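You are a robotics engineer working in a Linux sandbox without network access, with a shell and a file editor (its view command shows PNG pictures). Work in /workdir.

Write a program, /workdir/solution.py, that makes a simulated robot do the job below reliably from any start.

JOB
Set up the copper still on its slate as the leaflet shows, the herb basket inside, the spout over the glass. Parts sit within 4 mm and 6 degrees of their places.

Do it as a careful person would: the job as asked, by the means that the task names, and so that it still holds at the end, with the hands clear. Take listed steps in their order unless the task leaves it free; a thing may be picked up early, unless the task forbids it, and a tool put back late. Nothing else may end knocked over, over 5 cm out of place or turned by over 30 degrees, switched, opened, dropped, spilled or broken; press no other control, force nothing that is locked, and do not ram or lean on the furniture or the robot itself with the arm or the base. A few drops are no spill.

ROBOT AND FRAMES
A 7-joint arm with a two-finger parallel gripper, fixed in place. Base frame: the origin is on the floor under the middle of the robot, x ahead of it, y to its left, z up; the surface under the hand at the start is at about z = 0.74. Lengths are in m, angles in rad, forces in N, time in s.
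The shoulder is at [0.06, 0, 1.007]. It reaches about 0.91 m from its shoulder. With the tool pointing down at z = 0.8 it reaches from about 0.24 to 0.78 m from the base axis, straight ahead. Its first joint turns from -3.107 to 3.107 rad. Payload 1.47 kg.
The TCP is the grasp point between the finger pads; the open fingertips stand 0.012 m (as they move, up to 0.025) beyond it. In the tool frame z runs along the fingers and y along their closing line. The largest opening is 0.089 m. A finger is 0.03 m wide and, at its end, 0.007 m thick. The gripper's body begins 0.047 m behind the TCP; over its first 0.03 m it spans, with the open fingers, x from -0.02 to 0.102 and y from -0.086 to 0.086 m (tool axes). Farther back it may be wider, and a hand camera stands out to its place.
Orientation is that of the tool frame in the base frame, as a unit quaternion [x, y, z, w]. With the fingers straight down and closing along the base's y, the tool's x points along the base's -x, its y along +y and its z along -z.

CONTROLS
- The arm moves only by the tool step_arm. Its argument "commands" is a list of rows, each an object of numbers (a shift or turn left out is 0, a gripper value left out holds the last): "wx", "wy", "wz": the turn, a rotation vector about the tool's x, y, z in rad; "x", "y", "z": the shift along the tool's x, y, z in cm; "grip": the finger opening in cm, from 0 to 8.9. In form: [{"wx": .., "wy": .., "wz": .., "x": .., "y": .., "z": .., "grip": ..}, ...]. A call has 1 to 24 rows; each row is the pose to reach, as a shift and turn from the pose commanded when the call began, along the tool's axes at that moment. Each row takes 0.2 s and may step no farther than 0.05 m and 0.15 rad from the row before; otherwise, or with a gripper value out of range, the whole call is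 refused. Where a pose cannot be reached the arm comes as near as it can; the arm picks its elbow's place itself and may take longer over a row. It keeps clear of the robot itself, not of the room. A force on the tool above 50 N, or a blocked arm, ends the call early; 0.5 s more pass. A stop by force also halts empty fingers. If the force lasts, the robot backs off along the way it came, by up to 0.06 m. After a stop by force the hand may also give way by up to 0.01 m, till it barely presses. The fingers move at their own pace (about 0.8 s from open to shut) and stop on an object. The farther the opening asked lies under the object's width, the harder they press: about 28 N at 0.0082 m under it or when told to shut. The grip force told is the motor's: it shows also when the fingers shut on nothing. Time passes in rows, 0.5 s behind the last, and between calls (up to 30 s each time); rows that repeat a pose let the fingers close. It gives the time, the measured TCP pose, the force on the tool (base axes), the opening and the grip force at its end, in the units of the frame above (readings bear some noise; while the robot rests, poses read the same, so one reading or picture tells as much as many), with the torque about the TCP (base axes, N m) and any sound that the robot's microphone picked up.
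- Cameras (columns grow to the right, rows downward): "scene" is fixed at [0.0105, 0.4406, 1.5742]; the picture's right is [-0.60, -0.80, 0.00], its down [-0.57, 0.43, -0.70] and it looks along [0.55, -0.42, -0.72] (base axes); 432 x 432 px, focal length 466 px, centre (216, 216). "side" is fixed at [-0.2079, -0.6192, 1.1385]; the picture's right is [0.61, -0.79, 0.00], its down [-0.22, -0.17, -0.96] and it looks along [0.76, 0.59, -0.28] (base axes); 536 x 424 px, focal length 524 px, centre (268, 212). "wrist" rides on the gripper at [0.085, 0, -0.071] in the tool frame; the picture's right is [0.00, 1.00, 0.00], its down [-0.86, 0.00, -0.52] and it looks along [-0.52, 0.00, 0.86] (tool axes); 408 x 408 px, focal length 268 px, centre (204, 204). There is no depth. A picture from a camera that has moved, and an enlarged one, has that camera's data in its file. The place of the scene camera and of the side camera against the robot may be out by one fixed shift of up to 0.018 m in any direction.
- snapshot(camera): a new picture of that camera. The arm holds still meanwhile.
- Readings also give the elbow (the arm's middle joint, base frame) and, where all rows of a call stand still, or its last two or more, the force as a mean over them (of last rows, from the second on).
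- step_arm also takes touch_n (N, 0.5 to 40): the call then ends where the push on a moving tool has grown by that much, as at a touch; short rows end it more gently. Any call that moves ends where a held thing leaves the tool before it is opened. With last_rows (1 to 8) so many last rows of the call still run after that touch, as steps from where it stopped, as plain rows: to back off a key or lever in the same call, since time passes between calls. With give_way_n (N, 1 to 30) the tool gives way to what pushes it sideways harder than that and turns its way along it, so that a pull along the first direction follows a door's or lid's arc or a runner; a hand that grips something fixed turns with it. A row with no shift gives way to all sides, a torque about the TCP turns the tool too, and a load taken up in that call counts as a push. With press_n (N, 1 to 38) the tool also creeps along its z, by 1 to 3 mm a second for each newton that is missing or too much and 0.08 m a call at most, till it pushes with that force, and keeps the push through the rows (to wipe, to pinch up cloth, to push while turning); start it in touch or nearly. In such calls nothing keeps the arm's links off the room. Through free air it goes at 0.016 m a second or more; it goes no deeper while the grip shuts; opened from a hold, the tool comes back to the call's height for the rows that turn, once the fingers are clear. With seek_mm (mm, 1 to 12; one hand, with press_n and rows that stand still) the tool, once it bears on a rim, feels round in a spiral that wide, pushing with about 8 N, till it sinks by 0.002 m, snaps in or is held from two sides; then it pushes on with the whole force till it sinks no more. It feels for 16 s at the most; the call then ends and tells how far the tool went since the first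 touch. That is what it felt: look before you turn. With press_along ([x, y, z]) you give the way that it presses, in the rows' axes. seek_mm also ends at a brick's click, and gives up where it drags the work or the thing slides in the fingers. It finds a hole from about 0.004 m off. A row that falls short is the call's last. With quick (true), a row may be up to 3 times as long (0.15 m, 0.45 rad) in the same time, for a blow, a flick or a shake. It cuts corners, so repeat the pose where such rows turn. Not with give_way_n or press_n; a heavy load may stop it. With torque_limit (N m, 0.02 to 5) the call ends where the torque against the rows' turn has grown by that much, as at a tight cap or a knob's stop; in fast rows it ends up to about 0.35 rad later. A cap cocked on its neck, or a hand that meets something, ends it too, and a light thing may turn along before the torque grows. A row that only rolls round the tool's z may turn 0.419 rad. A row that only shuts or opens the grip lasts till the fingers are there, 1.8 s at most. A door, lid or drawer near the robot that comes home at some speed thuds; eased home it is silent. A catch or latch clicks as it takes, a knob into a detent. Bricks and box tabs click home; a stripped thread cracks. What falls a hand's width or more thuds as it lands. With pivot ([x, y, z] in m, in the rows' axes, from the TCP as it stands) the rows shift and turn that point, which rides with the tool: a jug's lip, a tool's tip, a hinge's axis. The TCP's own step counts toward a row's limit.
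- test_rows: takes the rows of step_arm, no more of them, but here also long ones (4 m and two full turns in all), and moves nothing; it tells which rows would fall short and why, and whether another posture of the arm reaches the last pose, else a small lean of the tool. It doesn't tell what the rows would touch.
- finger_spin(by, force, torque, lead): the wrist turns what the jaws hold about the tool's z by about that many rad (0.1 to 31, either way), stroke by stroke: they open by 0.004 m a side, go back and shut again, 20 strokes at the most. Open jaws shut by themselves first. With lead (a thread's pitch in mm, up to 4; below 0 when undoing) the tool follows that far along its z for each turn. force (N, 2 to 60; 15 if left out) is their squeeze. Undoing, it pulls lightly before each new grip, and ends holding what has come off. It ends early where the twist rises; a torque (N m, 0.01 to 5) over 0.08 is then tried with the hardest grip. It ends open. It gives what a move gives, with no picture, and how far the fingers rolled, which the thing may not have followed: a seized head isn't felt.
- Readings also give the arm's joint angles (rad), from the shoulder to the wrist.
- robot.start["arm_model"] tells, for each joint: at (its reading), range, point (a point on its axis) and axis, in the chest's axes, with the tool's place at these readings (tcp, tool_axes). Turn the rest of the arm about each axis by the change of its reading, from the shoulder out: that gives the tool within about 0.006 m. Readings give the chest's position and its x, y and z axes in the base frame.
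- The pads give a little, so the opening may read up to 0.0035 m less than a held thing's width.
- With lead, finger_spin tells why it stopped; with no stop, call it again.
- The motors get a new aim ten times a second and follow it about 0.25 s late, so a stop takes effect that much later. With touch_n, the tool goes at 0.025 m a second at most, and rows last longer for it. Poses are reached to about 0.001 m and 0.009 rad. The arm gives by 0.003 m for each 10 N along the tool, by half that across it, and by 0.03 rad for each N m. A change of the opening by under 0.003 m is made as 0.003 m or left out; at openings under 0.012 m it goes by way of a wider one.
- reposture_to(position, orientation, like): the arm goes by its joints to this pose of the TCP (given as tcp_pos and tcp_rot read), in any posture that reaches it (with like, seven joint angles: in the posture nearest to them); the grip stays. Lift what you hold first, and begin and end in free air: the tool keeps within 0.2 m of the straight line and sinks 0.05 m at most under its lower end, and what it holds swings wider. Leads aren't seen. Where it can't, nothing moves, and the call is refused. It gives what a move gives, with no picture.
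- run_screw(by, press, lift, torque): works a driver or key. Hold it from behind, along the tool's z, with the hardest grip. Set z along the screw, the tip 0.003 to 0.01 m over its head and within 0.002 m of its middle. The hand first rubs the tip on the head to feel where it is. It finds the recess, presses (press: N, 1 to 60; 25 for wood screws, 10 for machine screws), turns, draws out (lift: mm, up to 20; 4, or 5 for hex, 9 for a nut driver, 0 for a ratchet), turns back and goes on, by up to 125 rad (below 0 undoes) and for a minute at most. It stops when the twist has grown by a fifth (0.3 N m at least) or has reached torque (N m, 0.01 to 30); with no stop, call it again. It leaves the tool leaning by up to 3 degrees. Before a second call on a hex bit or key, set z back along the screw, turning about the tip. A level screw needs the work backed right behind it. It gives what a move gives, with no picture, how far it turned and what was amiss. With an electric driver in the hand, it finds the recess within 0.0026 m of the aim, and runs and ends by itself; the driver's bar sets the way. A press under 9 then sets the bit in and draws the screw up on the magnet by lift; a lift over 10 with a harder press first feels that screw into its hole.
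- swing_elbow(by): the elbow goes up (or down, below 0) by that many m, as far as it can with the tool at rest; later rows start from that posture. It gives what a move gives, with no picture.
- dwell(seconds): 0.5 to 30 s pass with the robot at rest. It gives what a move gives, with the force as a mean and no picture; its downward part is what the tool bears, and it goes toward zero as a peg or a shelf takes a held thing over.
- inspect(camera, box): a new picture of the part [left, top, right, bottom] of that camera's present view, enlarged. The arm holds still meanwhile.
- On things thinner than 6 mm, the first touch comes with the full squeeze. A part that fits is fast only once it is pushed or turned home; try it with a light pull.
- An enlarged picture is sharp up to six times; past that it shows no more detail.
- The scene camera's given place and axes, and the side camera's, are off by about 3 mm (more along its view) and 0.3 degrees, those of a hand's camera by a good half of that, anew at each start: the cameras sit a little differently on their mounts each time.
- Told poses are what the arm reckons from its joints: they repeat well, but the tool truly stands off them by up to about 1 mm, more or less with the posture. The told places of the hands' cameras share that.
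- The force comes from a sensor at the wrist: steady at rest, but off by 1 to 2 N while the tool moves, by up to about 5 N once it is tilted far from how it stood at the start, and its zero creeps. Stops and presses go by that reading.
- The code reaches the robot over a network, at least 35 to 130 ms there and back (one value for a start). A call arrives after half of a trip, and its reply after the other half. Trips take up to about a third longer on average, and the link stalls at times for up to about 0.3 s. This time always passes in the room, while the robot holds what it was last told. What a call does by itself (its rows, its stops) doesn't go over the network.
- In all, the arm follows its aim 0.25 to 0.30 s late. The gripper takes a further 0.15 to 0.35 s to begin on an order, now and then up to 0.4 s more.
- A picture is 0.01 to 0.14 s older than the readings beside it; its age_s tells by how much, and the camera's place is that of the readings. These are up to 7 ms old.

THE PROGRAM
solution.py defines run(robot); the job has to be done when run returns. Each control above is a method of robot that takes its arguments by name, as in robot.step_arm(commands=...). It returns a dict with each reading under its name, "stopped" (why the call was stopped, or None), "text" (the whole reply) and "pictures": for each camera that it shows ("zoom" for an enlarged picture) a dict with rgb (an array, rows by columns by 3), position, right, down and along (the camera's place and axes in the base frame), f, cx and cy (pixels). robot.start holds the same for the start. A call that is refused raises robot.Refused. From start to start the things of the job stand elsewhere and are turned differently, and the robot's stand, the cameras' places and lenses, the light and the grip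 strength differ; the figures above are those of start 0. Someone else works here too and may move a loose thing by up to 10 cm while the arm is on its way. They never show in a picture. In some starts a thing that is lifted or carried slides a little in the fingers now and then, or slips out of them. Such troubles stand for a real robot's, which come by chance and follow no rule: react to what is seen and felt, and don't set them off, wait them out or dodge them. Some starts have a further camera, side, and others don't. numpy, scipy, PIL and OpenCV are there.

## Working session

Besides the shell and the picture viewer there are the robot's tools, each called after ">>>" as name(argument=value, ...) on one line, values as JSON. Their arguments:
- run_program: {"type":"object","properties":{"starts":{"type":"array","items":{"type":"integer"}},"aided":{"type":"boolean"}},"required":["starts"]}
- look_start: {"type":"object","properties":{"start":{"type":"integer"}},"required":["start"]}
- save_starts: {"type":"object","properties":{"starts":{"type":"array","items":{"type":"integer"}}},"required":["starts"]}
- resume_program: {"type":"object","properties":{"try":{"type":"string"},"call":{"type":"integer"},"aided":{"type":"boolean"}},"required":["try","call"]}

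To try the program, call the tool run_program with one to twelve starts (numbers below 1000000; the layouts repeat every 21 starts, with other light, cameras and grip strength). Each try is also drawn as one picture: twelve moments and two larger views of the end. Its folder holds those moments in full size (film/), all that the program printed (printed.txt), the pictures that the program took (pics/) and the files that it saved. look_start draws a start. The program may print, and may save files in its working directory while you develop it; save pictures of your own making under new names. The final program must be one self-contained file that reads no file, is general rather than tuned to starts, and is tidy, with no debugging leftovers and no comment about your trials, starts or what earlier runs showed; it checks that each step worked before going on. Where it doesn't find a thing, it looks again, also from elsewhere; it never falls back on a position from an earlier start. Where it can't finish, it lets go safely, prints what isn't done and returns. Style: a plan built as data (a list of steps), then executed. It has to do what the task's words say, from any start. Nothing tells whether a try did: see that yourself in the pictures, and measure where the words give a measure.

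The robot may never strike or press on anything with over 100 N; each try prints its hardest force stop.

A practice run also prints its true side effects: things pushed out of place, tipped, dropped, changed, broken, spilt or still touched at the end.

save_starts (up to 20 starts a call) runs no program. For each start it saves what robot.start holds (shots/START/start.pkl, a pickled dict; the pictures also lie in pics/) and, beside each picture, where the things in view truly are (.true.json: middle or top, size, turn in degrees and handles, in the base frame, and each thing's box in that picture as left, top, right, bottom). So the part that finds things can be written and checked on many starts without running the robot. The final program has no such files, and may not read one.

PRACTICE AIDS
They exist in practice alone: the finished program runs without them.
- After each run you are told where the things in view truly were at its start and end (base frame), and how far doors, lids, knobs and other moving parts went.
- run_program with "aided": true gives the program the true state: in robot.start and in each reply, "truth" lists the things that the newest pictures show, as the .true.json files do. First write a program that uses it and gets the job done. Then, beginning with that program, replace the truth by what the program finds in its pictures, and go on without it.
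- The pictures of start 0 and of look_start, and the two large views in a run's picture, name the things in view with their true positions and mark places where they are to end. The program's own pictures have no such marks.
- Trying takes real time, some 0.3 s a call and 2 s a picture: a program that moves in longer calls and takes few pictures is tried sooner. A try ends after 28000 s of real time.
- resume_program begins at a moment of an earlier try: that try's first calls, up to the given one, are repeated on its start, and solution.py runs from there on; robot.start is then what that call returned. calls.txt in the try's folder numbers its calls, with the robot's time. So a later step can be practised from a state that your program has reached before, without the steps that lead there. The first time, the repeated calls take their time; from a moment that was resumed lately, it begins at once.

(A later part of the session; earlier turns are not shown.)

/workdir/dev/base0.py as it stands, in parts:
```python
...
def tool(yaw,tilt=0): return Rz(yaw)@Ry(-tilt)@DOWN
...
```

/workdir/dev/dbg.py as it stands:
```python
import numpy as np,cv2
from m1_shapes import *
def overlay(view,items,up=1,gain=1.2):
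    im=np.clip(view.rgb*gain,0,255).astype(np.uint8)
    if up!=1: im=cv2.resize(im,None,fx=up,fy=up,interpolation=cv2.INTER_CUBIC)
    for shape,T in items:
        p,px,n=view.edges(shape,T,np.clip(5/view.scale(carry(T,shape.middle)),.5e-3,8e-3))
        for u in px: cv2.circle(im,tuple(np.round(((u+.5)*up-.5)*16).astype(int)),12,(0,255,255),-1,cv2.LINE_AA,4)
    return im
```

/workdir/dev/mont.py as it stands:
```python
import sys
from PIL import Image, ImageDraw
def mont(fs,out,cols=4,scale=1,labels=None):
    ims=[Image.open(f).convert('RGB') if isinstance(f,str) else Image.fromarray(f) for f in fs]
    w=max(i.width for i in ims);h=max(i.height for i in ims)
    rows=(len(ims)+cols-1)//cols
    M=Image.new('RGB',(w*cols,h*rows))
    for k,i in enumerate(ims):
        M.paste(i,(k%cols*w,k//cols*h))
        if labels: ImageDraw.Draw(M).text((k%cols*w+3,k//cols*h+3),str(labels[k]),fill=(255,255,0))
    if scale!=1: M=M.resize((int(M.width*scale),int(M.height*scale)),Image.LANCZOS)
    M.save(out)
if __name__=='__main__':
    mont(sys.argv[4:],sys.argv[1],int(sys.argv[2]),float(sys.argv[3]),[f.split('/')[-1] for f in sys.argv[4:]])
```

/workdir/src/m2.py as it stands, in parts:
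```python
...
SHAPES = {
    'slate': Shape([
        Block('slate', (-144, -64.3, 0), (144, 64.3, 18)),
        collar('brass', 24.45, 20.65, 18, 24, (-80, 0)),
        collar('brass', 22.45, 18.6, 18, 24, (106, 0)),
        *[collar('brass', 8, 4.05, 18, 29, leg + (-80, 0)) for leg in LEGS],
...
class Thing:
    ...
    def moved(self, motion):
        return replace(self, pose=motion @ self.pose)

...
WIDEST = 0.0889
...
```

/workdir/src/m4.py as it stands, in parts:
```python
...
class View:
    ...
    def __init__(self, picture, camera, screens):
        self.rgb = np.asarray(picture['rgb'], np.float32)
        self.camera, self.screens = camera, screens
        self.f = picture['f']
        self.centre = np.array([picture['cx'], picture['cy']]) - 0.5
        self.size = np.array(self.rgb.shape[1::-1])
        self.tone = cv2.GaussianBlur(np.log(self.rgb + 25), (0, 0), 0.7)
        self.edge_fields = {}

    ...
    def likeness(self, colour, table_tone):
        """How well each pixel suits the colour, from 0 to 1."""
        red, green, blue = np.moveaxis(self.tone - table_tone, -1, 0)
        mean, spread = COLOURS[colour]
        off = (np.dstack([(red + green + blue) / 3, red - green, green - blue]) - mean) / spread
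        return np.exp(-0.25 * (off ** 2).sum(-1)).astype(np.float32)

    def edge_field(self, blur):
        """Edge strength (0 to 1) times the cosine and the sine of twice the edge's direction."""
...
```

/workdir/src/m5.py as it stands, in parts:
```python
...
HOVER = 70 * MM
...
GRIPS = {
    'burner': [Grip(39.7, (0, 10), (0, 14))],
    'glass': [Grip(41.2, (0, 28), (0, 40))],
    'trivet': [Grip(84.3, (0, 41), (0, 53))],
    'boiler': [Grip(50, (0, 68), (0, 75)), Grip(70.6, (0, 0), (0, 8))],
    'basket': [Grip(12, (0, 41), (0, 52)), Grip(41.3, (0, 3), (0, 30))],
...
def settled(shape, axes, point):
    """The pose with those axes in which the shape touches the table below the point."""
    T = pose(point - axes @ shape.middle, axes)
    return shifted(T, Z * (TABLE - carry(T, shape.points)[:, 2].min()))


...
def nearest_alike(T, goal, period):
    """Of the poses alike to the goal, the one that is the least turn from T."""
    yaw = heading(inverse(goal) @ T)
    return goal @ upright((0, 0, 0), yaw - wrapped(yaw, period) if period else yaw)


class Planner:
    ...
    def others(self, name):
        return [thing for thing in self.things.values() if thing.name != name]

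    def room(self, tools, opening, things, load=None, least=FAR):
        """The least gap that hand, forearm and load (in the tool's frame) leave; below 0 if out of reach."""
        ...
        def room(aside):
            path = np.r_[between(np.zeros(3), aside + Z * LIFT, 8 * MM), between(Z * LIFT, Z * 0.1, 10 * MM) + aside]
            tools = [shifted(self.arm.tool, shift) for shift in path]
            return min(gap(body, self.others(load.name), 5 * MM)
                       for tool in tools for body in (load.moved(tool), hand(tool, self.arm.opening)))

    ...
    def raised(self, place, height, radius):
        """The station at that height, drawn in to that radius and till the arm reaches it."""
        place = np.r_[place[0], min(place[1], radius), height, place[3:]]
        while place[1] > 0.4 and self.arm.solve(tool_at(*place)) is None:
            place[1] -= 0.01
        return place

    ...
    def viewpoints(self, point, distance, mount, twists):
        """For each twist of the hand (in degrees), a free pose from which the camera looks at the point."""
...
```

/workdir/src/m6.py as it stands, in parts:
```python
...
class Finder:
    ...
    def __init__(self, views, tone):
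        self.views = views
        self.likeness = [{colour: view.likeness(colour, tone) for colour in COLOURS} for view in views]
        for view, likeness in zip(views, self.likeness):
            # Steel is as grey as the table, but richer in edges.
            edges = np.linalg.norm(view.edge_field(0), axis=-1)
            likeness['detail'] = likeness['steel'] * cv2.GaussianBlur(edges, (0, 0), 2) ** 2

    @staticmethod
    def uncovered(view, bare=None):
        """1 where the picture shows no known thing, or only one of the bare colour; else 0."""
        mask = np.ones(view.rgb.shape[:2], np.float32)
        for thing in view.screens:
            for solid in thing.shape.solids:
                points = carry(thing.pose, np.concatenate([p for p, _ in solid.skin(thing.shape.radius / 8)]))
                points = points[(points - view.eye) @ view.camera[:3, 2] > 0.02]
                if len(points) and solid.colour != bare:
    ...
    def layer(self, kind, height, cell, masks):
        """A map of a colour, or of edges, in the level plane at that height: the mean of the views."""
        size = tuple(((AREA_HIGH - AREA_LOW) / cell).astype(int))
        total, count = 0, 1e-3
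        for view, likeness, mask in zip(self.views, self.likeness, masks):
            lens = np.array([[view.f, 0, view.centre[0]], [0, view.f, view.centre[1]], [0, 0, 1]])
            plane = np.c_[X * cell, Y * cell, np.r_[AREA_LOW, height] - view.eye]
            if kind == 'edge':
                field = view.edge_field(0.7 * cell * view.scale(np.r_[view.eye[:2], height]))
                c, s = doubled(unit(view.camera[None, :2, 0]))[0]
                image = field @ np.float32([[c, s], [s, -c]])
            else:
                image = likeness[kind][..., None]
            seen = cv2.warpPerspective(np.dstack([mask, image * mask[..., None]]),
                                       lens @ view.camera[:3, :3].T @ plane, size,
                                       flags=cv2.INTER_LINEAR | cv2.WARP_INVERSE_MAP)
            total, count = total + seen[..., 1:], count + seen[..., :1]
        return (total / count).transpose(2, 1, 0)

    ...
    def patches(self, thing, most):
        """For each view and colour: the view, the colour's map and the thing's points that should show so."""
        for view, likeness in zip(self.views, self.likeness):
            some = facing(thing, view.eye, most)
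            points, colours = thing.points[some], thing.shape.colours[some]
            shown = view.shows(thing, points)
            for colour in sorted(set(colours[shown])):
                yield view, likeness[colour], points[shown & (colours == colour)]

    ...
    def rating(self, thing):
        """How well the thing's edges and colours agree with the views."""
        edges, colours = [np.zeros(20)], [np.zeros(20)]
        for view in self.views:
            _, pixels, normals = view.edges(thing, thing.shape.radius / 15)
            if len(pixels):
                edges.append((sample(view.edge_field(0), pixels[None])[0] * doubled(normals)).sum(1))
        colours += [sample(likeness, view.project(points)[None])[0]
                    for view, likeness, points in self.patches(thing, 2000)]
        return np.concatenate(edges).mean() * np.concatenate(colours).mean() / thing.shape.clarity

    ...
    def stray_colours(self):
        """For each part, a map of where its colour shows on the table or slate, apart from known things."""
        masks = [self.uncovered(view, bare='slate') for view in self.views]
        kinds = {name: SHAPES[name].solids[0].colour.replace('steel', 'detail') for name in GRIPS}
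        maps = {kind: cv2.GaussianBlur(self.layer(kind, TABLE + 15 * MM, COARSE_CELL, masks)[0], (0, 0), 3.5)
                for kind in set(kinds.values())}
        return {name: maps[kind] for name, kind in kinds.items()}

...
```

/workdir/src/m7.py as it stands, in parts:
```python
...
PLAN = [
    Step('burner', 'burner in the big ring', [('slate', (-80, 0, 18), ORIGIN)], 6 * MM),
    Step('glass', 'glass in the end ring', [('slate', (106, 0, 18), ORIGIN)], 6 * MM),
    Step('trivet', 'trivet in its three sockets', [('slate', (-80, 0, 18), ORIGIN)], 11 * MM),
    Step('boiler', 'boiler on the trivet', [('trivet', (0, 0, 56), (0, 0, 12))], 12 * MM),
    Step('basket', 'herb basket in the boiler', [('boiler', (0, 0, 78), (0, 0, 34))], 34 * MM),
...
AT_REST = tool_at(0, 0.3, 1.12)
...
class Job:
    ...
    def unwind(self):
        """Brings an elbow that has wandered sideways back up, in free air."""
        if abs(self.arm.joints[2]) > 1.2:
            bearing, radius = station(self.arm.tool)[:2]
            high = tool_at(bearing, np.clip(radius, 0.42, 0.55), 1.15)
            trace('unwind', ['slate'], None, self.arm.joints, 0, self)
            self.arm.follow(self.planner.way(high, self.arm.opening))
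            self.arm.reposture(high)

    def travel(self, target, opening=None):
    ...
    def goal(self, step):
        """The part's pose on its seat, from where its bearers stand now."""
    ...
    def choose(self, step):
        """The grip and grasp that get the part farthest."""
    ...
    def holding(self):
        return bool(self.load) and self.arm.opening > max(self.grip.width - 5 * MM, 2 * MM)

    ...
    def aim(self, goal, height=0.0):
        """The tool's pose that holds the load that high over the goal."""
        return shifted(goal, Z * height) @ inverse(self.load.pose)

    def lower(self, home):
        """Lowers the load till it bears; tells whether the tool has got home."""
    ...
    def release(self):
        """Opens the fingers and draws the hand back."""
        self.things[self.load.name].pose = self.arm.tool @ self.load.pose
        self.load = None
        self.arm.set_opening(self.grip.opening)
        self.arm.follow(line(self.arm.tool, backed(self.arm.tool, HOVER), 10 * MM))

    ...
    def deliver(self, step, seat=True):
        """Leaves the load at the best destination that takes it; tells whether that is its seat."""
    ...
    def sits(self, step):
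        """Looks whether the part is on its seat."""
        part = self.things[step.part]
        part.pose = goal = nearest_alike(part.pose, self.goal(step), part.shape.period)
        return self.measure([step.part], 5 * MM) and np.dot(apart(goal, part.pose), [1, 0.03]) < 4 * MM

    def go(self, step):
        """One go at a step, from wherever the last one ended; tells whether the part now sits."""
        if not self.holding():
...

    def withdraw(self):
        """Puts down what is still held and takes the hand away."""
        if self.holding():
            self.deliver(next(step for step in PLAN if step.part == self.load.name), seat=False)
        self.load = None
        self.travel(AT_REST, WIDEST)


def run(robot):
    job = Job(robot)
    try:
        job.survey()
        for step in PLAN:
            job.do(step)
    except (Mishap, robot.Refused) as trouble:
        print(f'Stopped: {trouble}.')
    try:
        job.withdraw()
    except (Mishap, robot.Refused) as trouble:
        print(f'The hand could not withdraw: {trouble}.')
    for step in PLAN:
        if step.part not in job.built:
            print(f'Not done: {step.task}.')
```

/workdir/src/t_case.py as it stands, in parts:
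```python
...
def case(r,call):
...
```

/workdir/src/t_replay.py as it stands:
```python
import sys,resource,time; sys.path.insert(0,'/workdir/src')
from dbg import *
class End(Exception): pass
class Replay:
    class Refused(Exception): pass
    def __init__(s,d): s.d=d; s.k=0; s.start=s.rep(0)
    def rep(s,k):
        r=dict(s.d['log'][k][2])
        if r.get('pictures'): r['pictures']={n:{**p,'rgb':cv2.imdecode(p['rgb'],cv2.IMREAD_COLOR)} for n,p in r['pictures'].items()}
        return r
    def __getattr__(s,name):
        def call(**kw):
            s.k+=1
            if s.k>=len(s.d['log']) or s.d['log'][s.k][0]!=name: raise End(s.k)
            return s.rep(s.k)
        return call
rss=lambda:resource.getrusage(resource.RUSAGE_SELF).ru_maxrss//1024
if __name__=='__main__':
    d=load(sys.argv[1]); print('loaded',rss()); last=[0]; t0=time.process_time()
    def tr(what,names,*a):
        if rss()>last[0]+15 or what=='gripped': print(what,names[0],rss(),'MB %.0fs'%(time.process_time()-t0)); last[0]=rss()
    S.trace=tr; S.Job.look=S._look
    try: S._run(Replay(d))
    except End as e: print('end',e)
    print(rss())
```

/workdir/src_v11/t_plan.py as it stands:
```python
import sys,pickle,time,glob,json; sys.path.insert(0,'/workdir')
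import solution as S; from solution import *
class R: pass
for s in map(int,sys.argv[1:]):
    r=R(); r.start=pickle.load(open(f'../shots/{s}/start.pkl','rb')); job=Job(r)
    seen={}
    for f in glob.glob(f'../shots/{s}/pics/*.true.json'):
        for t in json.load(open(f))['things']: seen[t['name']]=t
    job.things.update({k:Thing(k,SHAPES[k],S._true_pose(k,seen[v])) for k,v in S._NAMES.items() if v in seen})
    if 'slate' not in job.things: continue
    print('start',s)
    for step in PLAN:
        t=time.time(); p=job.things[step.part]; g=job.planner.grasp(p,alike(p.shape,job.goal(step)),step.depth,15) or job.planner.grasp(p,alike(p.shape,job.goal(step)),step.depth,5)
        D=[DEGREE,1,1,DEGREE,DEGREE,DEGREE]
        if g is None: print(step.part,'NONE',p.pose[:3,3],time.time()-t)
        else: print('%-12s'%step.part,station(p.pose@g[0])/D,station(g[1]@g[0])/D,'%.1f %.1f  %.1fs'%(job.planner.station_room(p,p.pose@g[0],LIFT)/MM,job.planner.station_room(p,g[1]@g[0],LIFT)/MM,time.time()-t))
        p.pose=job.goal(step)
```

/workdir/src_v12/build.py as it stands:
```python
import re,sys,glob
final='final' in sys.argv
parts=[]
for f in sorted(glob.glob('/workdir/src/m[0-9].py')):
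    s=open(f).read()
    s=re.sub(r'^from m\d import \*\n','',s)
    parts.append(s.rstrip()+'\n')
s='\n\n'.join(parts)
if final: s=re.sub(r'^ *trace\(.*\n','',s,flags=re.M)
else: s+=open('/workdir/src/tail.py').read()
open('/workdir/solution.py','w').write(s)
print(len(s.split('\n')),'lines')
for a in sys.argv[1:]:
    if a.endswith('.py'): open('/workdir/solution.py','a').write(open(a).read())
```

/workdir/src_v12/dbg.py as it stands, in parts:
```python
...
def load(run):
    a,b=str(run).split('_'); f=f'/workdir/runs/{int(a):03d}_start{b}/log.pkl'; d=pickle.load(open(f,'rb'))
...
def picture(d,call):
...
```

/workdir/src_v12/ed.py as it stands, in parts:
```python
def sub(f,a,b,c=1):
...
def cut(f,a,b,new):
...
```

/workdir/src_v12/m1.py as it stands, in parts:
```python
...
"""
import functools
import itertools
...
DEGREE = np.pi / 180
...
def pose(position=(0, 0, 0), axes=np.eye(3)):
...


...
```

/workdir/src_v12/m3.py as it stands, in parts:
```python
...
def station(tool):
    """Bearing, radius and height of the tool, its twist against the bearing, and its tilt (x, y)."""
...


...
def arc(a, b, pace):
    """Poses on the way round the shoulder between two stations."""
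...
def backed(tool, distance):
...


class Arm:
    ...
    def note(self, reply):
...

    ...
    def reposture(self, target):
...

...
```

```bash
cd /workdir/src && cat > /tmp/e6.py <<'E'
import sys; sys.path.insert(0,'/workdir/src')
from ed import *
sub('m7.py','''        part.pose = goal = nearest_alike(part.pose, self.goal(step), part.shape.period)
''','''        part.pose = goal = nearest_alike(part.pose, self.goal(step), part.shape.period)
        if self.arm.tool[2, 2] > -np.cos(25 * DEGREE):  # a tilted hand sees too little of the top
            for stop in itertools.islice(self.planner.viewpoints(part.middle, 0.2, self.mount, (0, 60, -60)), 1):
                self.travel(stop, WIDEST)
''')
sub('m7.py','''            self.arm.reposture(high)
''','''            with contextlib.suppress(self.robot.Refused):
                self.arm.reposture(high)
''')
sub('m1.py','import functools','import contextlib\nimport functools')
cut('m7.py','    def withdraw(','def run(','''    def let_go(self):
        """Leaves the load in a good place if there is one, and else on whatever lies below it."""
        with contextlib.suppress(Mishap, self.robot.Refused):
            self.deliver(next(step for step in PLAN if step.part == self.load.name), seat=False)
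        if self.holding():
            part = self.load.moved(self.arm.tool)
            self.lower(self.aim(settled(part.shape, part.pose[:3, :3], part.middle)))
            self.release()

    def withdraw(self):
        """Puts down what is still held and takes the hand away."""
        if self.holding():
            self.let_go()
        self.load = None
        self.travel(AT_REST, WIDEST)


''')
# memory
sub('m4.py','''        self.rgb = np.asarray(picture['rgb'], np.float32)
''','''        self.rgb = np.asarray(picture['rgb'])
''')
sub('m4.py','np.log(self.rgb + 25)','np.log(self.rgb.astype(np.float32) + 25)')
sub('m4.py','''        """How well each pixel suits the colour, from 0 to 1."""
''','''        """How well each pixel suits the colour, from 0 to 1; 'detail' is steel that is rich in edges."""
        if colour == 'detail':
            edges = cv2.GaussianBlur(np.linalg.norm(self.edge_field(0), axis=-1), (0, 0), 2)
            return self.likeness('steel', table_tone) * edges ** 2
''')
cut('m6.py','        self.likeness = [{','    @staticmethod','''        self.likeness = functools.cache(lambda view, colour: view.likeness(colour, tone))

''')
sub('m6.py','''        for view, likeness, mask in zip(self.views, self.likeness, masks):''','''        for view, mask in zip(self.views, masks):''')
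sub('m6.py','image = likeness[kind][..., None]','image = self.likeness(view, kind)[..., None]')
sub('m6.py','''        for view, likeness in zip(self.views, self.likeness):
            some''','''        for view in self.views:
            some''')
sub('m6.py','yield view, likeness[colour], points','yield view, self.likeness(view, colour), points')
sub('m6.py','''        kinds = {name: SHAPES[name].solids[0].colour.replace('steel', 'detail') for name in GRIPS}
''','''        kinds = {name: SHAPES[name].solids[0].colour.replace('steel', 'detail') for name in GRIPS}  # the table is grey
''')
E
python /tmp/e6.py; python build.py; sed -i 's/rss()>last\[0\]+15 or what==.gripped./rss()>last[0]+10/' t_replay.py; OMP_NUM_THREADS=1 python t_replay.py 16_19
```

```text
1807 lines
loaded 118
find slate 240 MB 8s
find pipe 287 MB 18s
find thermometer 300 MB 50s
307
```

>>> run_program(starts=[18,21,22,23,24,27,28,29,30,31], aided=true)

```text
start 18: the program ran to its end; ended at 527 s after 337 calls; force stops 0; side effects: none; picture: runs/018_start18/film.png
truly, at the start (base frame, m): spirit burner middle [0.526, 0.069, 0.759], turned 154.0 degrees; collecting glass middle [0.447, -0.009, 0.762], turned 49.0 degrees; iron trivet middle [0.578, 0.435, 0.768], turned 35.0 degrees; copper boiler middle [0.618, 0.299, 0.779], turned -74.0 degrees; herb basket middle [0.798, 0.344, 0.767], turned 120.0 degrees; onion dome middle [0.52, -0.311, 0.776], turned -88.0 degrees; cooling pot middle [0.608, -0.212, 0.787], turned 100.0 degrees; swan neck pipe middle [0.771, -0.174, 0.803], turned -95.0 degrees; thermometer middle [0.536, -0.161, 0.756], turned -88.0 degrees; slate still base middle [0.65, 0.05, 0.778], turned -90.0 degrees
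truly, at the end (base frame, m): spirit burner middle [0.651, 0.13, 0.777], turned 155.0 degrees; collecting glass middle [0.65, -0.056, 0.78], turned -11.0 degrees; iron trivet middle [0.649, 0.134, 0.786], turned 30.0 degrees; copper boiler middle [0.651, 0.13, 0.841], turned -88.0 degrees; herb basket middle [0.651, 0.13, 0.873], turned 104.0 degrees; onion dome middle [0.649, 0.13, 0.904], turned -42.0 degrees; cooling pot middle [0.65, -0.008, 0.855], turned -89.0 degrees; swan neck pipe middle [0.65, 0.071, 0.936], turned -90.0 degrees; thermometer middle [0.65, 0.13, 0.98], turned -92.0 degrees
calls 338 cpu 71 sim 526

start 21: the program ran to its end; ended at 354 s after 222 calls; force stops 0; side effects: none; picture: runs/018_start21/film.png
truly, at the start (base frame, m): spirit burner middle [0.679, -0.042, 0.759], turned 141.0 degrees; collecting glass middle [0.654, 0.032, 0.762], turned 6.0 degrees; iron trivet middle [0.549, 0.267, 0.768], turned -89.0 degrees; copper boiler middle [0.712, 0.326, 0.779], turned 48.0 degrees; herb basket middle [0.686, 0.181, 0.767], turned 105.0 degrees; onion dome middle [0.459, -0.399, 0.776], turned -54.0 degrees; cooling pot middle [0.357, 0.009, 0.787], turned 173.0 degrees; swan neck pipe middle [0.716, -0.198, 0.803], turned -87.0 degrees; thermometer middle [0.598, -0.389, 0.756], turned 26.0 degrees; slate still base middle [0.55, 0.0, 0.778], turned -90.0 degrees; pipe holder middle [0.717, -0.223, 0.774], turned -87.0 degrees
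truly, at the end (base frame, m): spirit burner middle [0.55, 0.079, 0.777], turned 170.0 degrees; collecting glass middle [0.55, -0.106, 0.78], turned -54.0 degrees; iron trivet middle [0.554, 0.08, 0.786], turned -90.0 degrees; copper boiler middle [0.55, 0.081, 0.841], turned 31.0 degrees; herb basket middle [0.705, 0.109, 0.763], turned 136.0 degrees; onion dome middle [0.459, -0.399, 0.776], turned -54.0 degrees; cooling pot middle [0.357, 0.009, 0.787], turned 173.0 degrees; swan neck pipe middle [0.716, -0.198, 0.803], turned -87.0 degrees; thermometer middle [0.598, -0.389, 0.756], turned 26.0 degrees; slate still base middle [0.55, 0.0, 0.778], turned -90.0 degrees
basket stopped in row 5: the held thing left the tool; the commande
basket there is no free way
basket there is no free way
basket there is no free way
basket there is no free way
basket there is no free way
basket there is no free way
basket there is no free way
basket there is no free way
basket there is no free way
Stopped: the basket would not go to its seat.
Not done: herb basket in the boiler.
Not done: dome on the boiler.
Not done: cooling pot in its stand, spout over the glass.
Not done: pipe in dome and pot.
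Not done: thermometer in the pipe.
calls 223 cpu 74 sim 354

start 22: the program ran to its end; ended at 529 s after 337 calls; force stops 0; side effects: none; picture: runs/018_start22/film.png
truly, at the start (base frame, m): spirit burner middle [0.385, -0.156, 0.759], turned 162.0 degrees; collecting glass middle [0.831, -0.297, 0.762], turned -93.0 degrees; iron trivet middle [0.514, 0.179, 0.768], turned -115.0 degrees; copper boiler middle [0.676, 0.167, 0.779], turned -100.0 degrees; herb basket middle [0.663, 0.391, 0.767], turned 77.0 degrees; onion dome middle [0.699, -0.54, 0.776], turned -146.0 degrees; cooling pot middle [0.692, -0.111, 0.787], turned -110.0 degrees; swan neck pipe middle [0.645, -0.307, 0.803], turned -97.0 degrees; thermometer middle [0.48, -0.408, 0.756], turned 75.0 degrees; slate still base middle [0.55, -0.05, 0.778], turned -90.0 degrees
truly, at the end (base frame, m): spirit burner middle [0.55, 0.03, 0.777], turned -168.0 degrees; collecting glass middle [0.55, -0.156, 0.78], turned -48.0 degrees; iron trivet middle [0.553, 0.031, 0.786], turned -90.0 degrees; copper boiler middle [0.55, 0.03, 0.841], turned -115.0 degrees; herb basket middle [0.55, 0.03, 0.873], turned 47.0 degrees; onion dome middle [0.55, 0.031, 0.904], turned -101.0 degrees; cooling pot middle [0.55, -0.107, 0.855], turned -90.0 degrees; swan neck pipe middle [0.55, -0.029, 0.936], turned -90.0 degrees; thermometer middle [0.55, 0.031, 0.98], turned -91.0 degrees; slate still base middle [0.55, -0.05, 0.778], turned -90.0 degrees
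calls 338 cpu 78 sim 529

start 23: the program ran to its end; ended at 486 s after 333 calls; force stops 0; side effects: none; picture: runs/018_start23/film.png
truly, at the start (base frame, m): spirit burner middle [0.404, 0.17, 0.759], turned -25.0 degrees; collecting glass middle [0.677, 0.245, 0.762], turned 145.0 degrees; iron trivet middle [0.481, 0.544, 0.768], turned 100.0 degrees; copper boiler middle [0.638, 0.388, 0.779], turned -90.0 degrees; herb basket middle [0.381, 0.42, 0.767], turned -37.0 degrees; onion dome middle [0.308, 0.068, 0.776], turned 75.0 degrees; cooling pot middle [0.572, -0.098, 0.787], turned -169.0 degrees; swan neck pipe middle [0.665, -0.126, 0.803], turned -89.0 degrees; thermometer middle [0.704, -0.154, 0.756], turned 179.0 degrees
truly, at the end (base frame, m): spirit burner middle [0.549, 0.23, 0.777], turned -26.0 degrees; collecting glass middle [0.55, 0.045, 0.78], turned -170.0 degrees; iron trivet middle [0.548, 0.233, 0.786], turned 30.0 degrees; copper boiler middle [0.549, 0.231, 0.841], turned -91.0 degrees; herb basket middle [0.55, 0.232, 0.873], turned -66.0 degrees; onion dome middle [0.549, 0.231, 0.904], turned 90.0 degrees; cooling pot middle [0.55, 0.092, 0.855], turned -89.0 degrees; swan neck pipe middle [0.549, 0.17, 0.936], turned -90.0 degrees; thermometer middle [0.549, 0.23, 0.98], turned -91.0 degrees; slate still base middle [0.55, 0.15, 0.778], turned -90.0 degrees
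calls 334 cpu 76 sim 486

start 24: the program ran to its end; ended at 486 s after 335 calls; force stops 0; side effects: none; picture: runs/018_start24/film.png
truly, at the start (base frame, m): spirit burner middle [0.696, 0.203, 0.759], turned 155.0 degrees; collecting glass middle [0.566, -0.296, 0.762], turned 84.0 degrees; iron trivet middle [0.429, 0.422, 0.768], turned -102.0 degrees; copper boiler middle [0.721, 0.479, 0.779], turned -116.0 degrees; herb basket middle [0.617, 0.34, 0.767], turned -151.0 degrees; onion dome middle [0.49, -0.188, 0.776], turned 178.0 degrees; cooling pot middle [0.35, 0.012, 0.787], turned -79.0 degrees; swan neck pipe middle [0.67, -0.052, 0.803], turned -95.0 degrees; thermometer middle [0.586, -0.094, 0.756], turned -91.0 degrees
truly, at the end (base frame, m): spirit burner middle [0.55, 0.18, 0.777], turned 140.0 degrees; collecting glass middle [0.551, -0.005, 0.78], turned 54.0 degrees; iron trivet middle [0.554, 0.18, 0.786], turned -90.0 degrees; copper boiler middle [0.55, 0.18, 0.841], turned -131.0 degrees; herb basket middle [0.551, 0.181, 0.873], turned -166.0 degrees; onion dome middle [0.55, 0.18, 0.904], turned -137.0 degrees; cooling pot middle [0.551, 0.042, 0.855], turned -90.0 degrees; swan neck pipe middle [0.55, 0.12, 0.936], turned -89.0 degrees; thermometer middle [0.549, 0.18, 0.98], turned -92.0 degrees; slate still base middle [0.55, 0.1, 0.778], turned -90.0 degrees
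calls 336 cpu 72 sim 486

start 27: the program ran to its end; ended at 351 s after 221 calls; force stops 0; side effects: none; picture: runs/018_start27/film.png
truly, at the start (base frame, m): spirit burner middle [0.436, 0.312, 0.759], turned -24.0 degrees; collecting glass middle [0.532, -0.287, 0.762], turned -169.0 degrees; iron trivet middle [0.597, 0.201, 0.768], turned -138.0 degrees; copper boiler middle [0.399, 0.134, 0.779], turned 180.0 degrees; herb basket middle [0.688, 0.061, 0.767], turned -100.0 degrees; onion dome middle [0.601, -0.524, 0.776], turned 166.0 degrees; cooling pot middle [0.405, -0.438, 0.787], turned -163.0 degrees; swan neck pipe middle [0.69, -0.218, 0.803], turned -91.0 degrees; thermometer middle [0.5, -0.381, 0.756], turned -80.0 degrees; slate still base middle [0.55, -0.05, 0.778], turned -90.0 degrees
truly, at the end (base frame, m): spirit burner middle [0.55, 0.029, 0.777], turned -55.0 degrees; collecting glass middle [0.55, -0.156, 0.78], turned 160.0 degrees; iron trivet middle [0.548, 0.027, 0.786], turned 150.0 degrees; copper boiler middle [0.55, 0.03, 0.841], turned 165.0 degrees; herb basket middle [0.648, 0.012, 0.763], turned -55.0 degrees; onion dome middle [0.601, -0.524, 0.776], turned 166.0 degrees; cooling pot middle [0.405, -0.438, 0.787], turned -163.0 degrees; swan neck pipe middle [0.69, -0.218, 0.803], turned -91.0 degrees; thermometer middle [0.5, -0.381, 0.756], turned -80.0 degrees; slate still base middle [0.55, -0.05, 0.778], turned -90.0 degrees
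basket stopped in row 6: the held thing left the tool; the commande
basket there is no free way
basket there is no free way
basket there is no free way
basket there is no free way
basket there is no free way
basket there is no free way
basket there is no free way
basket there is no free way
basket there is no free way
Stopped: the basket would not go to its seat.
Not done: herb basket in the boiler.
Not done: dome on the boiler.
Not done: cooling pot in its stand, spout over the glass.
Not done: pipe in dome and pot.
Not done: thermometer in the pipe.
calls 222 cpu 78 sim 351

start 28: the program ran to its end; ended at 701 s after 435 calls; force stops 0; side effects: none; picture: runs/018_start28/film.png
truly, at the start (base frame, m): spirit burner middle [0.742, 0.202, 0.759], turned -155.0 degrees; collecting glass middle [0.728, 0.053, 0.762], turned -62.0 degrees; iron trivet middle [0.467, 0.332, 0.768], turned -178.0 degrees; copper boiler middle [0.692, 0.344, 0.779], turned 157.0 degrees; herb basket middle [0.574, 0.399, 0.767], turned 34.0 degrees; onion dome middle [0.64, -0.39, 0.776], turned 117.0 degrees; cooling pot middle [0.405, -0.212, 0.787], turned 81.0 degrees; swan neck pipe middle [0.694, -0.194, 0.803], turned -71.0 degrees; thermometer middle [0.48, -0.113, 0.756], turned 19.0 degrees; slate still base middle [0.6, 0.05, 0.778], turned -90.0 degrees
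truly, at the end (base frame, m): spirit burner middle [0.6, 0.13, 0.777], turned -170.0 degrees; collecting glass middle [0.6, -0.055, 0.78], turned -126.0 degrees; iron trivet middle [0.598, 0.127, 0.786], turned 150.0 degrees; copper boiler middle [0.6, 0.13, 0.841], turned 142.0 degrees; herb basket middle [0.6, 0.13, 0.873], turned -122.0 degrees; onion dome middle [0.599, 0.13, 0.904], turned 162.0 degrees; cooling pot middle [0.599, -0.008, 0.855], turned -94.0 degrees; swan neck pipe middle [0.599, 0.07, 0.936], turned -89.0 degrees; thermometer middle [0.598, 0.13, 0.98], turned -90.0 degrees; slate still base middle [0.6, 0.05, 0.778], turned -90.0 degrees
trivet stopped in row 4: the held thing left the tool; the commande
basket stopped in row 4: the held thing left the tool; the commande
calls 436 cpu 101 sim 701

start 29: the program ran to its end; ended at 646 s after 414 calls; force stops 0; side effects: none; picture: runs/018_start29/film.png
truly, at the start (base frame, m): spirit burner middle [0.642, 0.369, 0.759], turned 155.0 degrees; collecting glass middle [0.676, -0.009, 0.762], turned 26.0 degrees; iron trivet middle [0.501, 0.416, 0.768], turned 140.0 degrees; copper boiler middle [0.387, 0.255, 0.779], turned 68.0 degrees; herb basket middle [0.658, 0.275, 0.767], turned 4.0 degrees; onion dome middle [0.671, -0.403, 0.776], turned 87.0 degrees; cooling pot middle [0.474, -0.186, 0.787], turned -119.0 degrees; swan neck pipe middle [0.679, -0.185, 0.803], turned -90.0 degrees; thermometer middle [0.621, -0.29, 0.756], turned 115.0 degrees; pipe holder middle [0.679, -0.21, 0.774], turned -90.0 degrees; slate still base middle [0.55, 0.05, 0.778], turned -90.0 degrees
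truly, at the end (base frame, m): spirit burner middle [0.55, 0.131, 0.777], turned 136.0 degrees; collecting glass middle [0.551, -0.056, 0.78], turned -4.0 degrees; iron trivet middle [0.548, 0.128, 0.786], turned 150.0 degrees; copper boiler middle [0.55, 0.131, 0.841], turned 38.0 degrees; herb basket middle [0.55, 0.131, 0.873], turned -11.0 degrees; onion dome middle [0.55, 0.131, 0.904], turned 132.0 degrees; cooling pot middle [0.55, -0.008, 0.855], turned -89.0 degrees; swan neck pipe middle [0.55, 0.071, 0.936], turned -90.0 degrees; thermometer middle [0.55, 0.131, 0.98], turned -92.0 degrees; slate still base middle [0.55, 0.05, 0.778], turned -90.0 degrees
burner stopped in row 4: the held thing left the tool; the commande
burner stopped in row 7: the held thing left the tool; the commande
calls 415 cpu 92 sim 646

start 30: the program ran to its end; ended at 565 s after 376 calls; force stops 0; side effects: none; picture: runs/018_start30/film.png
truly, at the start (base frame, m): spirit burner middle [0.36, 0.359, 0.759], turned -156.0 degrees; collecting glass middle [0.672, -0.042, 0.762], turned -107.0 degrees; iron trivet middle [0.533, 0.345, 0.768], turned 176.0 degrees; copper boiler middle [0.684, 0.399, 0.779], turned -29.0 degrees; herb basket middle [0.328, 0.195, 0.767], turned -144.0 degrees; onion dome middle [0.502, -0.408, 0.776], turned -71.0 degrees; cooling pot middle [0.427, -0.29, 0.787], turned -69.0 degrees; swan neck pipe middle [0.674, -0.191, 0.803], turned -96.0 degrees; thermometer middle [0.583, -0.349, 0.756], turned 21.0 degrees; slate still base middle [0.55, 0.0, 0.778], turned -90.0 degrees; pipe holder middle [0.671, -0.215, 0.774], turned -96.0 degrees; copper still leaflet middle [0.863, 0.039, 0.873], turned -89.0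 degrees
truly, at the end (base frame, m): spirit burner middle [0.55, 0.08, 0.777], turned 165.0 degrees; collecting glass middle [0.551, -0.105, 0.78], turned -153.0 degrees; iron trivet middle [0.549, 0.078, 0.786], turned 150.0 degrees; copper boiler middle [0.551, 0.08, 0.841], turned -44.0 degrees; herb basket middle [0.55, 0.08, 0.873], turned -160.0 degrees; onion dome middle [0.55, 0.081, 0.904], turned -11.0 degrees; cooling pot middle [0.55, -0.059, 0.855], turned -90.0 degrees; swan neck pipe middle [0.55, 0.02, 0.936], turned -90.0 degrees; thermometer middle [0.551, 0.079, 0.98], turned -91.0 degrees; slate still base middle [0.55, 0.0, 0.778], turned -90.0 degrees
burner the burner is not between the fingers
calls 377 cpu 78 sim 565

start 31: the program ran to its end; ended at 518 s after 353 calls; force stops 0; side effects: none; picture: runs/018_start31/film.png
truly, at the start (base frame, m): spirit burner middle [0.417, -0.091, 0.759], turned -171.0 degrees; collecting glass middle [0.327, -0.296, 0.762], turned -29.0 degrees; iron trivet middle [0.483, 0.259, 0.768], turned -12.0 degrees; copper boiler middle [0.502, 0.071, 0.779], turned 19.0 degrees; herb basket middle [0.706, 0.301, 0.767], turned -98.0 degrees; onion dome middle [0.509, -0.456, 0.776], turned 105.0 degrees; cooling pot middle [0.517, -0.602, 0.787], turned -174.0 degrees; swan neck pipe middle [0.631, -0.467, 0.803], turned -73.0 degrees; thermometer middle [0.651, -0.385, 0.756], turned -140.0 degrees; slate still base middle [0.55, -0.15, 0.778], turned -90.0 degrees
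truly, at the end (base frame, m): spirit burner middle [0.55, -0.069, 0.777], turned -171.0 degrees; collecting glass middle [0.55, -0.256, 0.78], turned -44.0 degrees; iron trivet middle [0.553, -0.07, 0.786], turned -90.0 degrees; copper boiler middle [0.55, -0.07, 0.841], turned -11.0 degrees; herb basket middle [0.551, -0.07, 0.873], turned -142.0 degrees; onion dome middle [0.551, -0.07, 0.904], turned 135.0 degrees; cooling pot middle [0.55, -0.208, 0.855], turned -90.0 degrees; swan neck pipe middle [0.55, -0.129, 0.936], turned -90.0 degrees; thermometer middle [0.551, -0.069, 0.98], turned -91.0 degrees; slate still base middle [0.55, -0.15, 0.778], turned -90.0 degrees
calls 354 cpu 66 sim 518
```

```bash
cd /workdir/src && for s in 21 27; do sed -n '/MISHAP    basket/,$p' ../runs/018_start$s/trace.txt | sed -E 's/all \[.*\] leans \[[^]]*\]//; s/ +/ /g' | cut -c1-150 | head -7; done; grep " pot " ../runs/018_start28/trace.txt | sed -E 's/ +/ /g' | cut -c1-150; cat > /tmp/q7.py <<'E'
import sys; sys.path.insert(0,'/workdir/src'); sys.path.insert(0,'/tmp')
from t_case import *
for r in ('18_21','18_27'):
    d=dbg.load(r); c=[t['call'] for t in d['trace'] if t['what']=='study'][0]
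    job,step=case(r,c); job.built+=['burner','glass','trivet','boiler']
    job.arm.note([l[2] for l in d['log'][:c+1] if 'tcp_pos' in l[2]][-1]); p=job.things['basket']
    grip,grasp=job.choose(step); tgt=backed(p.pose@grasp,HOVER); P=job.planner
    s,e=station(job.arm.tool),station(tgt); print(s/D,e/D,grip.width)
    for rad in (1,.55):
      for h in np.arange(max(s[2],e[2]),1.25,.06):
        up,over=P.raised(s,h,rad),P.raised(e,h,rad); print('   %.2f'%h,up[1].round(2),over[1].round(2),[round(P.room([T],WIDEST,P.others(None))*1000) for T in arc(up,over,.04)][::-2][::-1])
E
python /tmp/q7.py
```

```text
185 MISHAP basket 0.00 stopped in row 5: the held thing left the tool; the commanded pose is now the measured one tcp [685.7 181.8 938. ] w 0.0 true [
199 seek basket 0.00 true [705. 109. 763.] 84 0.03 [700. 108.] 0.00 [704. 160.]
209 study basket 0.00 true [705. 109. 763.] 84 [700. 108. 760.]
209 find basket 0.34 err [ 0.62 0.05 -0.05] yaw 0.0 tilt 84/84
209 unwind slate 0.00 [-0.51 1.04 1.26 1.33 -0.97 1.44 -1.57]
212 MISHAP basket 0.00 there is no free way tcp [ 596.5 121.1 1149.7] w 88.8 true [0.705, 0.109, 0.763] 84
213 MISHAP basket 0.00 there is no free way tcp [ 596.5 121. 1149.7] w 88.8 true [0.705, 0.109, 0.763] 84
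184 MISHAP basket 0.00 stopped in row 6: the held thing left the tool; the commanded pose is now the measured one tcp [686.8 60.6 964.2] w 0.0 true [0
198 seek basket 0.00 true [648. 12. 763.] 84 0.01 [652. 4.] 0.00 [644. 56.]
208 study basket 0.00 true [648. 12. 763.] 84 [652. 4. 760.]
208 find basket 0.25 err [-0.11 -0.3 0.74] yaw 0.0 tilt 85/84
208 unwind slate 0.00 [-0.89 0.79 1.41 1.65 -0.79 1.4 -1.48]
211 MISHAP basket 0.00 there is no free way tcp [ 606.2 67.8 1150.7] w 88.7 true [0.648, 0.012, 0.763] 84
212 MISHAP basket 0.00 there is no free way tcp [ 606.1 67.7 1150.3] w 88.7 true [0.648, 0.012, 0.763] 84
 45 find pot 0.35 all [0.35 0.35 0.35 0.35 0.35] leans [0, 0, 0, 0, 0] err [-2.26 -0.29 0.5 ] yaw -0.6 tilt 0/0
337 measure pot 0.76 d [ 0.82 -0.03 0. ] r [0. 0. 0.48] err [-1.59 -0.3 0.5 ] yaw -0.1 tilt 0.0/0
344 measure pot 0.72 d [0.06 0.26 0. ] r [0. 0. 0.11] err [-1.57 -0.04 0.5 ] yaw 0.0 tilt 0.0/0
345 gripped pot 56.00 station [-33.99 0.41 0.82 114.98 0.15 0.17]
348 load pot 0.84 d [-0.39 -0.2 0.23] r [ 0.03 -0.06 0.16] err [-1.49 -0.03 -0.66] yaw -0.1 tilt 0.2/0
354 load pot 0.80 d [-0.06 -0.08 3.04] r [ 0.07 -0.12 0.5 ] err [ 0.74 -0.89 -0.63] yaw 3.2 tilt 0.3/0
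357 load pot 0.80 d [ 0.02 0. -0.01] r [ 0.01 0.01 -0.16] err [ 0.83 -0.48 -0.92] yaw 3.2 tilt 0.2/0
361 lowered pot -0.27 stopped in row 17: the force on the tool changed b
365 measure pot 0.79 d [ 0.45 -0.13 0. ] r [ 0. 0. -4.31] err [-0.87 -0.46 0.5 ] yaw -0.3 tilt 0.0/0
388 measure pot 0.81 d [0.74 0.1 0. ] r [0. 0. 0.] err [-1.14 -0.37 0.5 ] yaw -0.4 tilt 0.0/0
[ 12.72   0.63   0.89 117.12  -0.21  -0.1 ] [  3.21   0.67   0.84 -78.06  -0.    30.  ] 0.012
   0.89 0.63 0.67 [50, 50, 50, 50, 50, 50, 50, -1000, -1000, -1000, -1000, -1000, -1000, -1000, -1000, 50]
   0.95 0.63 0.66 [50, 50, 50, 50, 50, 50, -1000, -1000, -1000, -1000, -1000, -1000, -1000, -1000, -1000, 50]
   1.01 0.63 0.64 [50, 50, 50, 50, 50, -1000, -1000, -1000, -1000, -1000, -1000, -1000, -1000, -1000, -1000, 50]
   1.07 0.63 0.61 [50, 50, 50, 50, -1000, -1000, -1000, -1000, -1000, -1000, -1000, -1000, -1000, -1000, -1000, 50]
   1.13 0.59 0.57 [50, 50, 50, 50, -1000, -1000, -1000, -1000, -1000, -1000, -1000, -1000, -1000, -1000, -1000, 50]
   1.19 0.54 0.53 [50, 50, 50, 50, -1000, -1000, -1000, -1000, -1000, -1000, -1000, -1000, -1000, -1000, -1000, 50]
   0.89 0.55 0.55 [2, 1, 2, 2, 3, 4, 6, 9, 14, 21, 28, 37, 37, 32, 27, 23]
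   0.95 0.55 0.55 [50, 50, 50, 50, 50, 50, 50, 50, 50, 50, 50, 50, 50, 50, 50, 50]
   1.01 0.55 0.55 [50, 50, 50, 50, 50, 50, 50, 50, 50, 50, 50, 50, 50, 50, 50, 50]
   1.07 0.55 0.55 [50, 50, 50, 50, 50, 50, 50, 50, 50, -1000, -1000, -1000, 50, 50, 50, 50]
   1.13 0.55 0.55 [50, 50, 50, 50, 50, 50, -1000, -1000, -1000, -1000, -1000, -1000, -1000, -1000, -1000, 50]
   1.19 0.55 0.53 [50, 50, 50, -1000, -1000, -1000, -1000, -1000, -1000, -1000, -1000, -1000, -1000, -1000, -1000, 50]
[  7.08   0.56   0.96 113.18  -0.31   0.08] [  -3.96    0.6     0.84 -127.95  -29.85   -0.  ] 0.012
   0.96 0.56 0.57 [50, 50, 50, 50, 50, 50, 50, 50, 50, 50, 50, 50, 50, 50, 50, 50, -1000, 50, 50]
   1.02 0.56 0.55 [50, 50, 50, 50, 50, 50, 50, 50, 50, 50, 50, 50, 50, 50, 50, -1000, -1000, -1000, 50]
   1.08 0.56 0.52 [50, 50, 50, 50, 50, 50, 50, 50, 50, 50, 50, 50, 50, 50, -1000, -1000, -1000, -1000, 50]
   1.14 0.56 0.48 [50, 50, 50, 50, 50, 50, 50, 50, 50, 50, 50, 50, 50, 50, -1000, -1000, -1000, -1000, 50]
   1.20 0.55 0.43 [50, 50, 50, 50, 50, 50, 50, 50, 50, 50, 50, 50, 50, -1000, -1000, -1000, -1000, -1000, 50]
   0.96 0.55 0.55 [50, 50, 50, 50, 50, 50, 50, 50, 50, 50, 50, 50, 50, 50, 50, 50, 50, 50, 50]
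   1.02 0.55 0.55 [50, 50, 50, 50, 50, 50, 50, 50, 50, 50, 50, 50, 50, 50, 50, 50, -1000, -1000, 50]
   1.08 0.55 0.52 [50, 50, 50, 50, 50, 50, 50, 50, 50, 50, 50, 50, 50, 50, 50, -1000, -1000, -1000, 50]
   1.14 0.55 0.49 [50, 50, 50, 50, 50, 50, 50, 50, 50, 50, 50, 50, 50, -1000, -1000, -1000, -1000, -1000, 50]
   1.20 0.55 0.44 [50, 50, 50, 50, 50, 50, 50, 50, 50, 50, 50, 50, -1000, -1000, -1000, -1000, -1000, -1000, 50]
```

```bash
cd /workdir/src && python dbg.py 18_28 348 354 357
```

```text
(no output)
```

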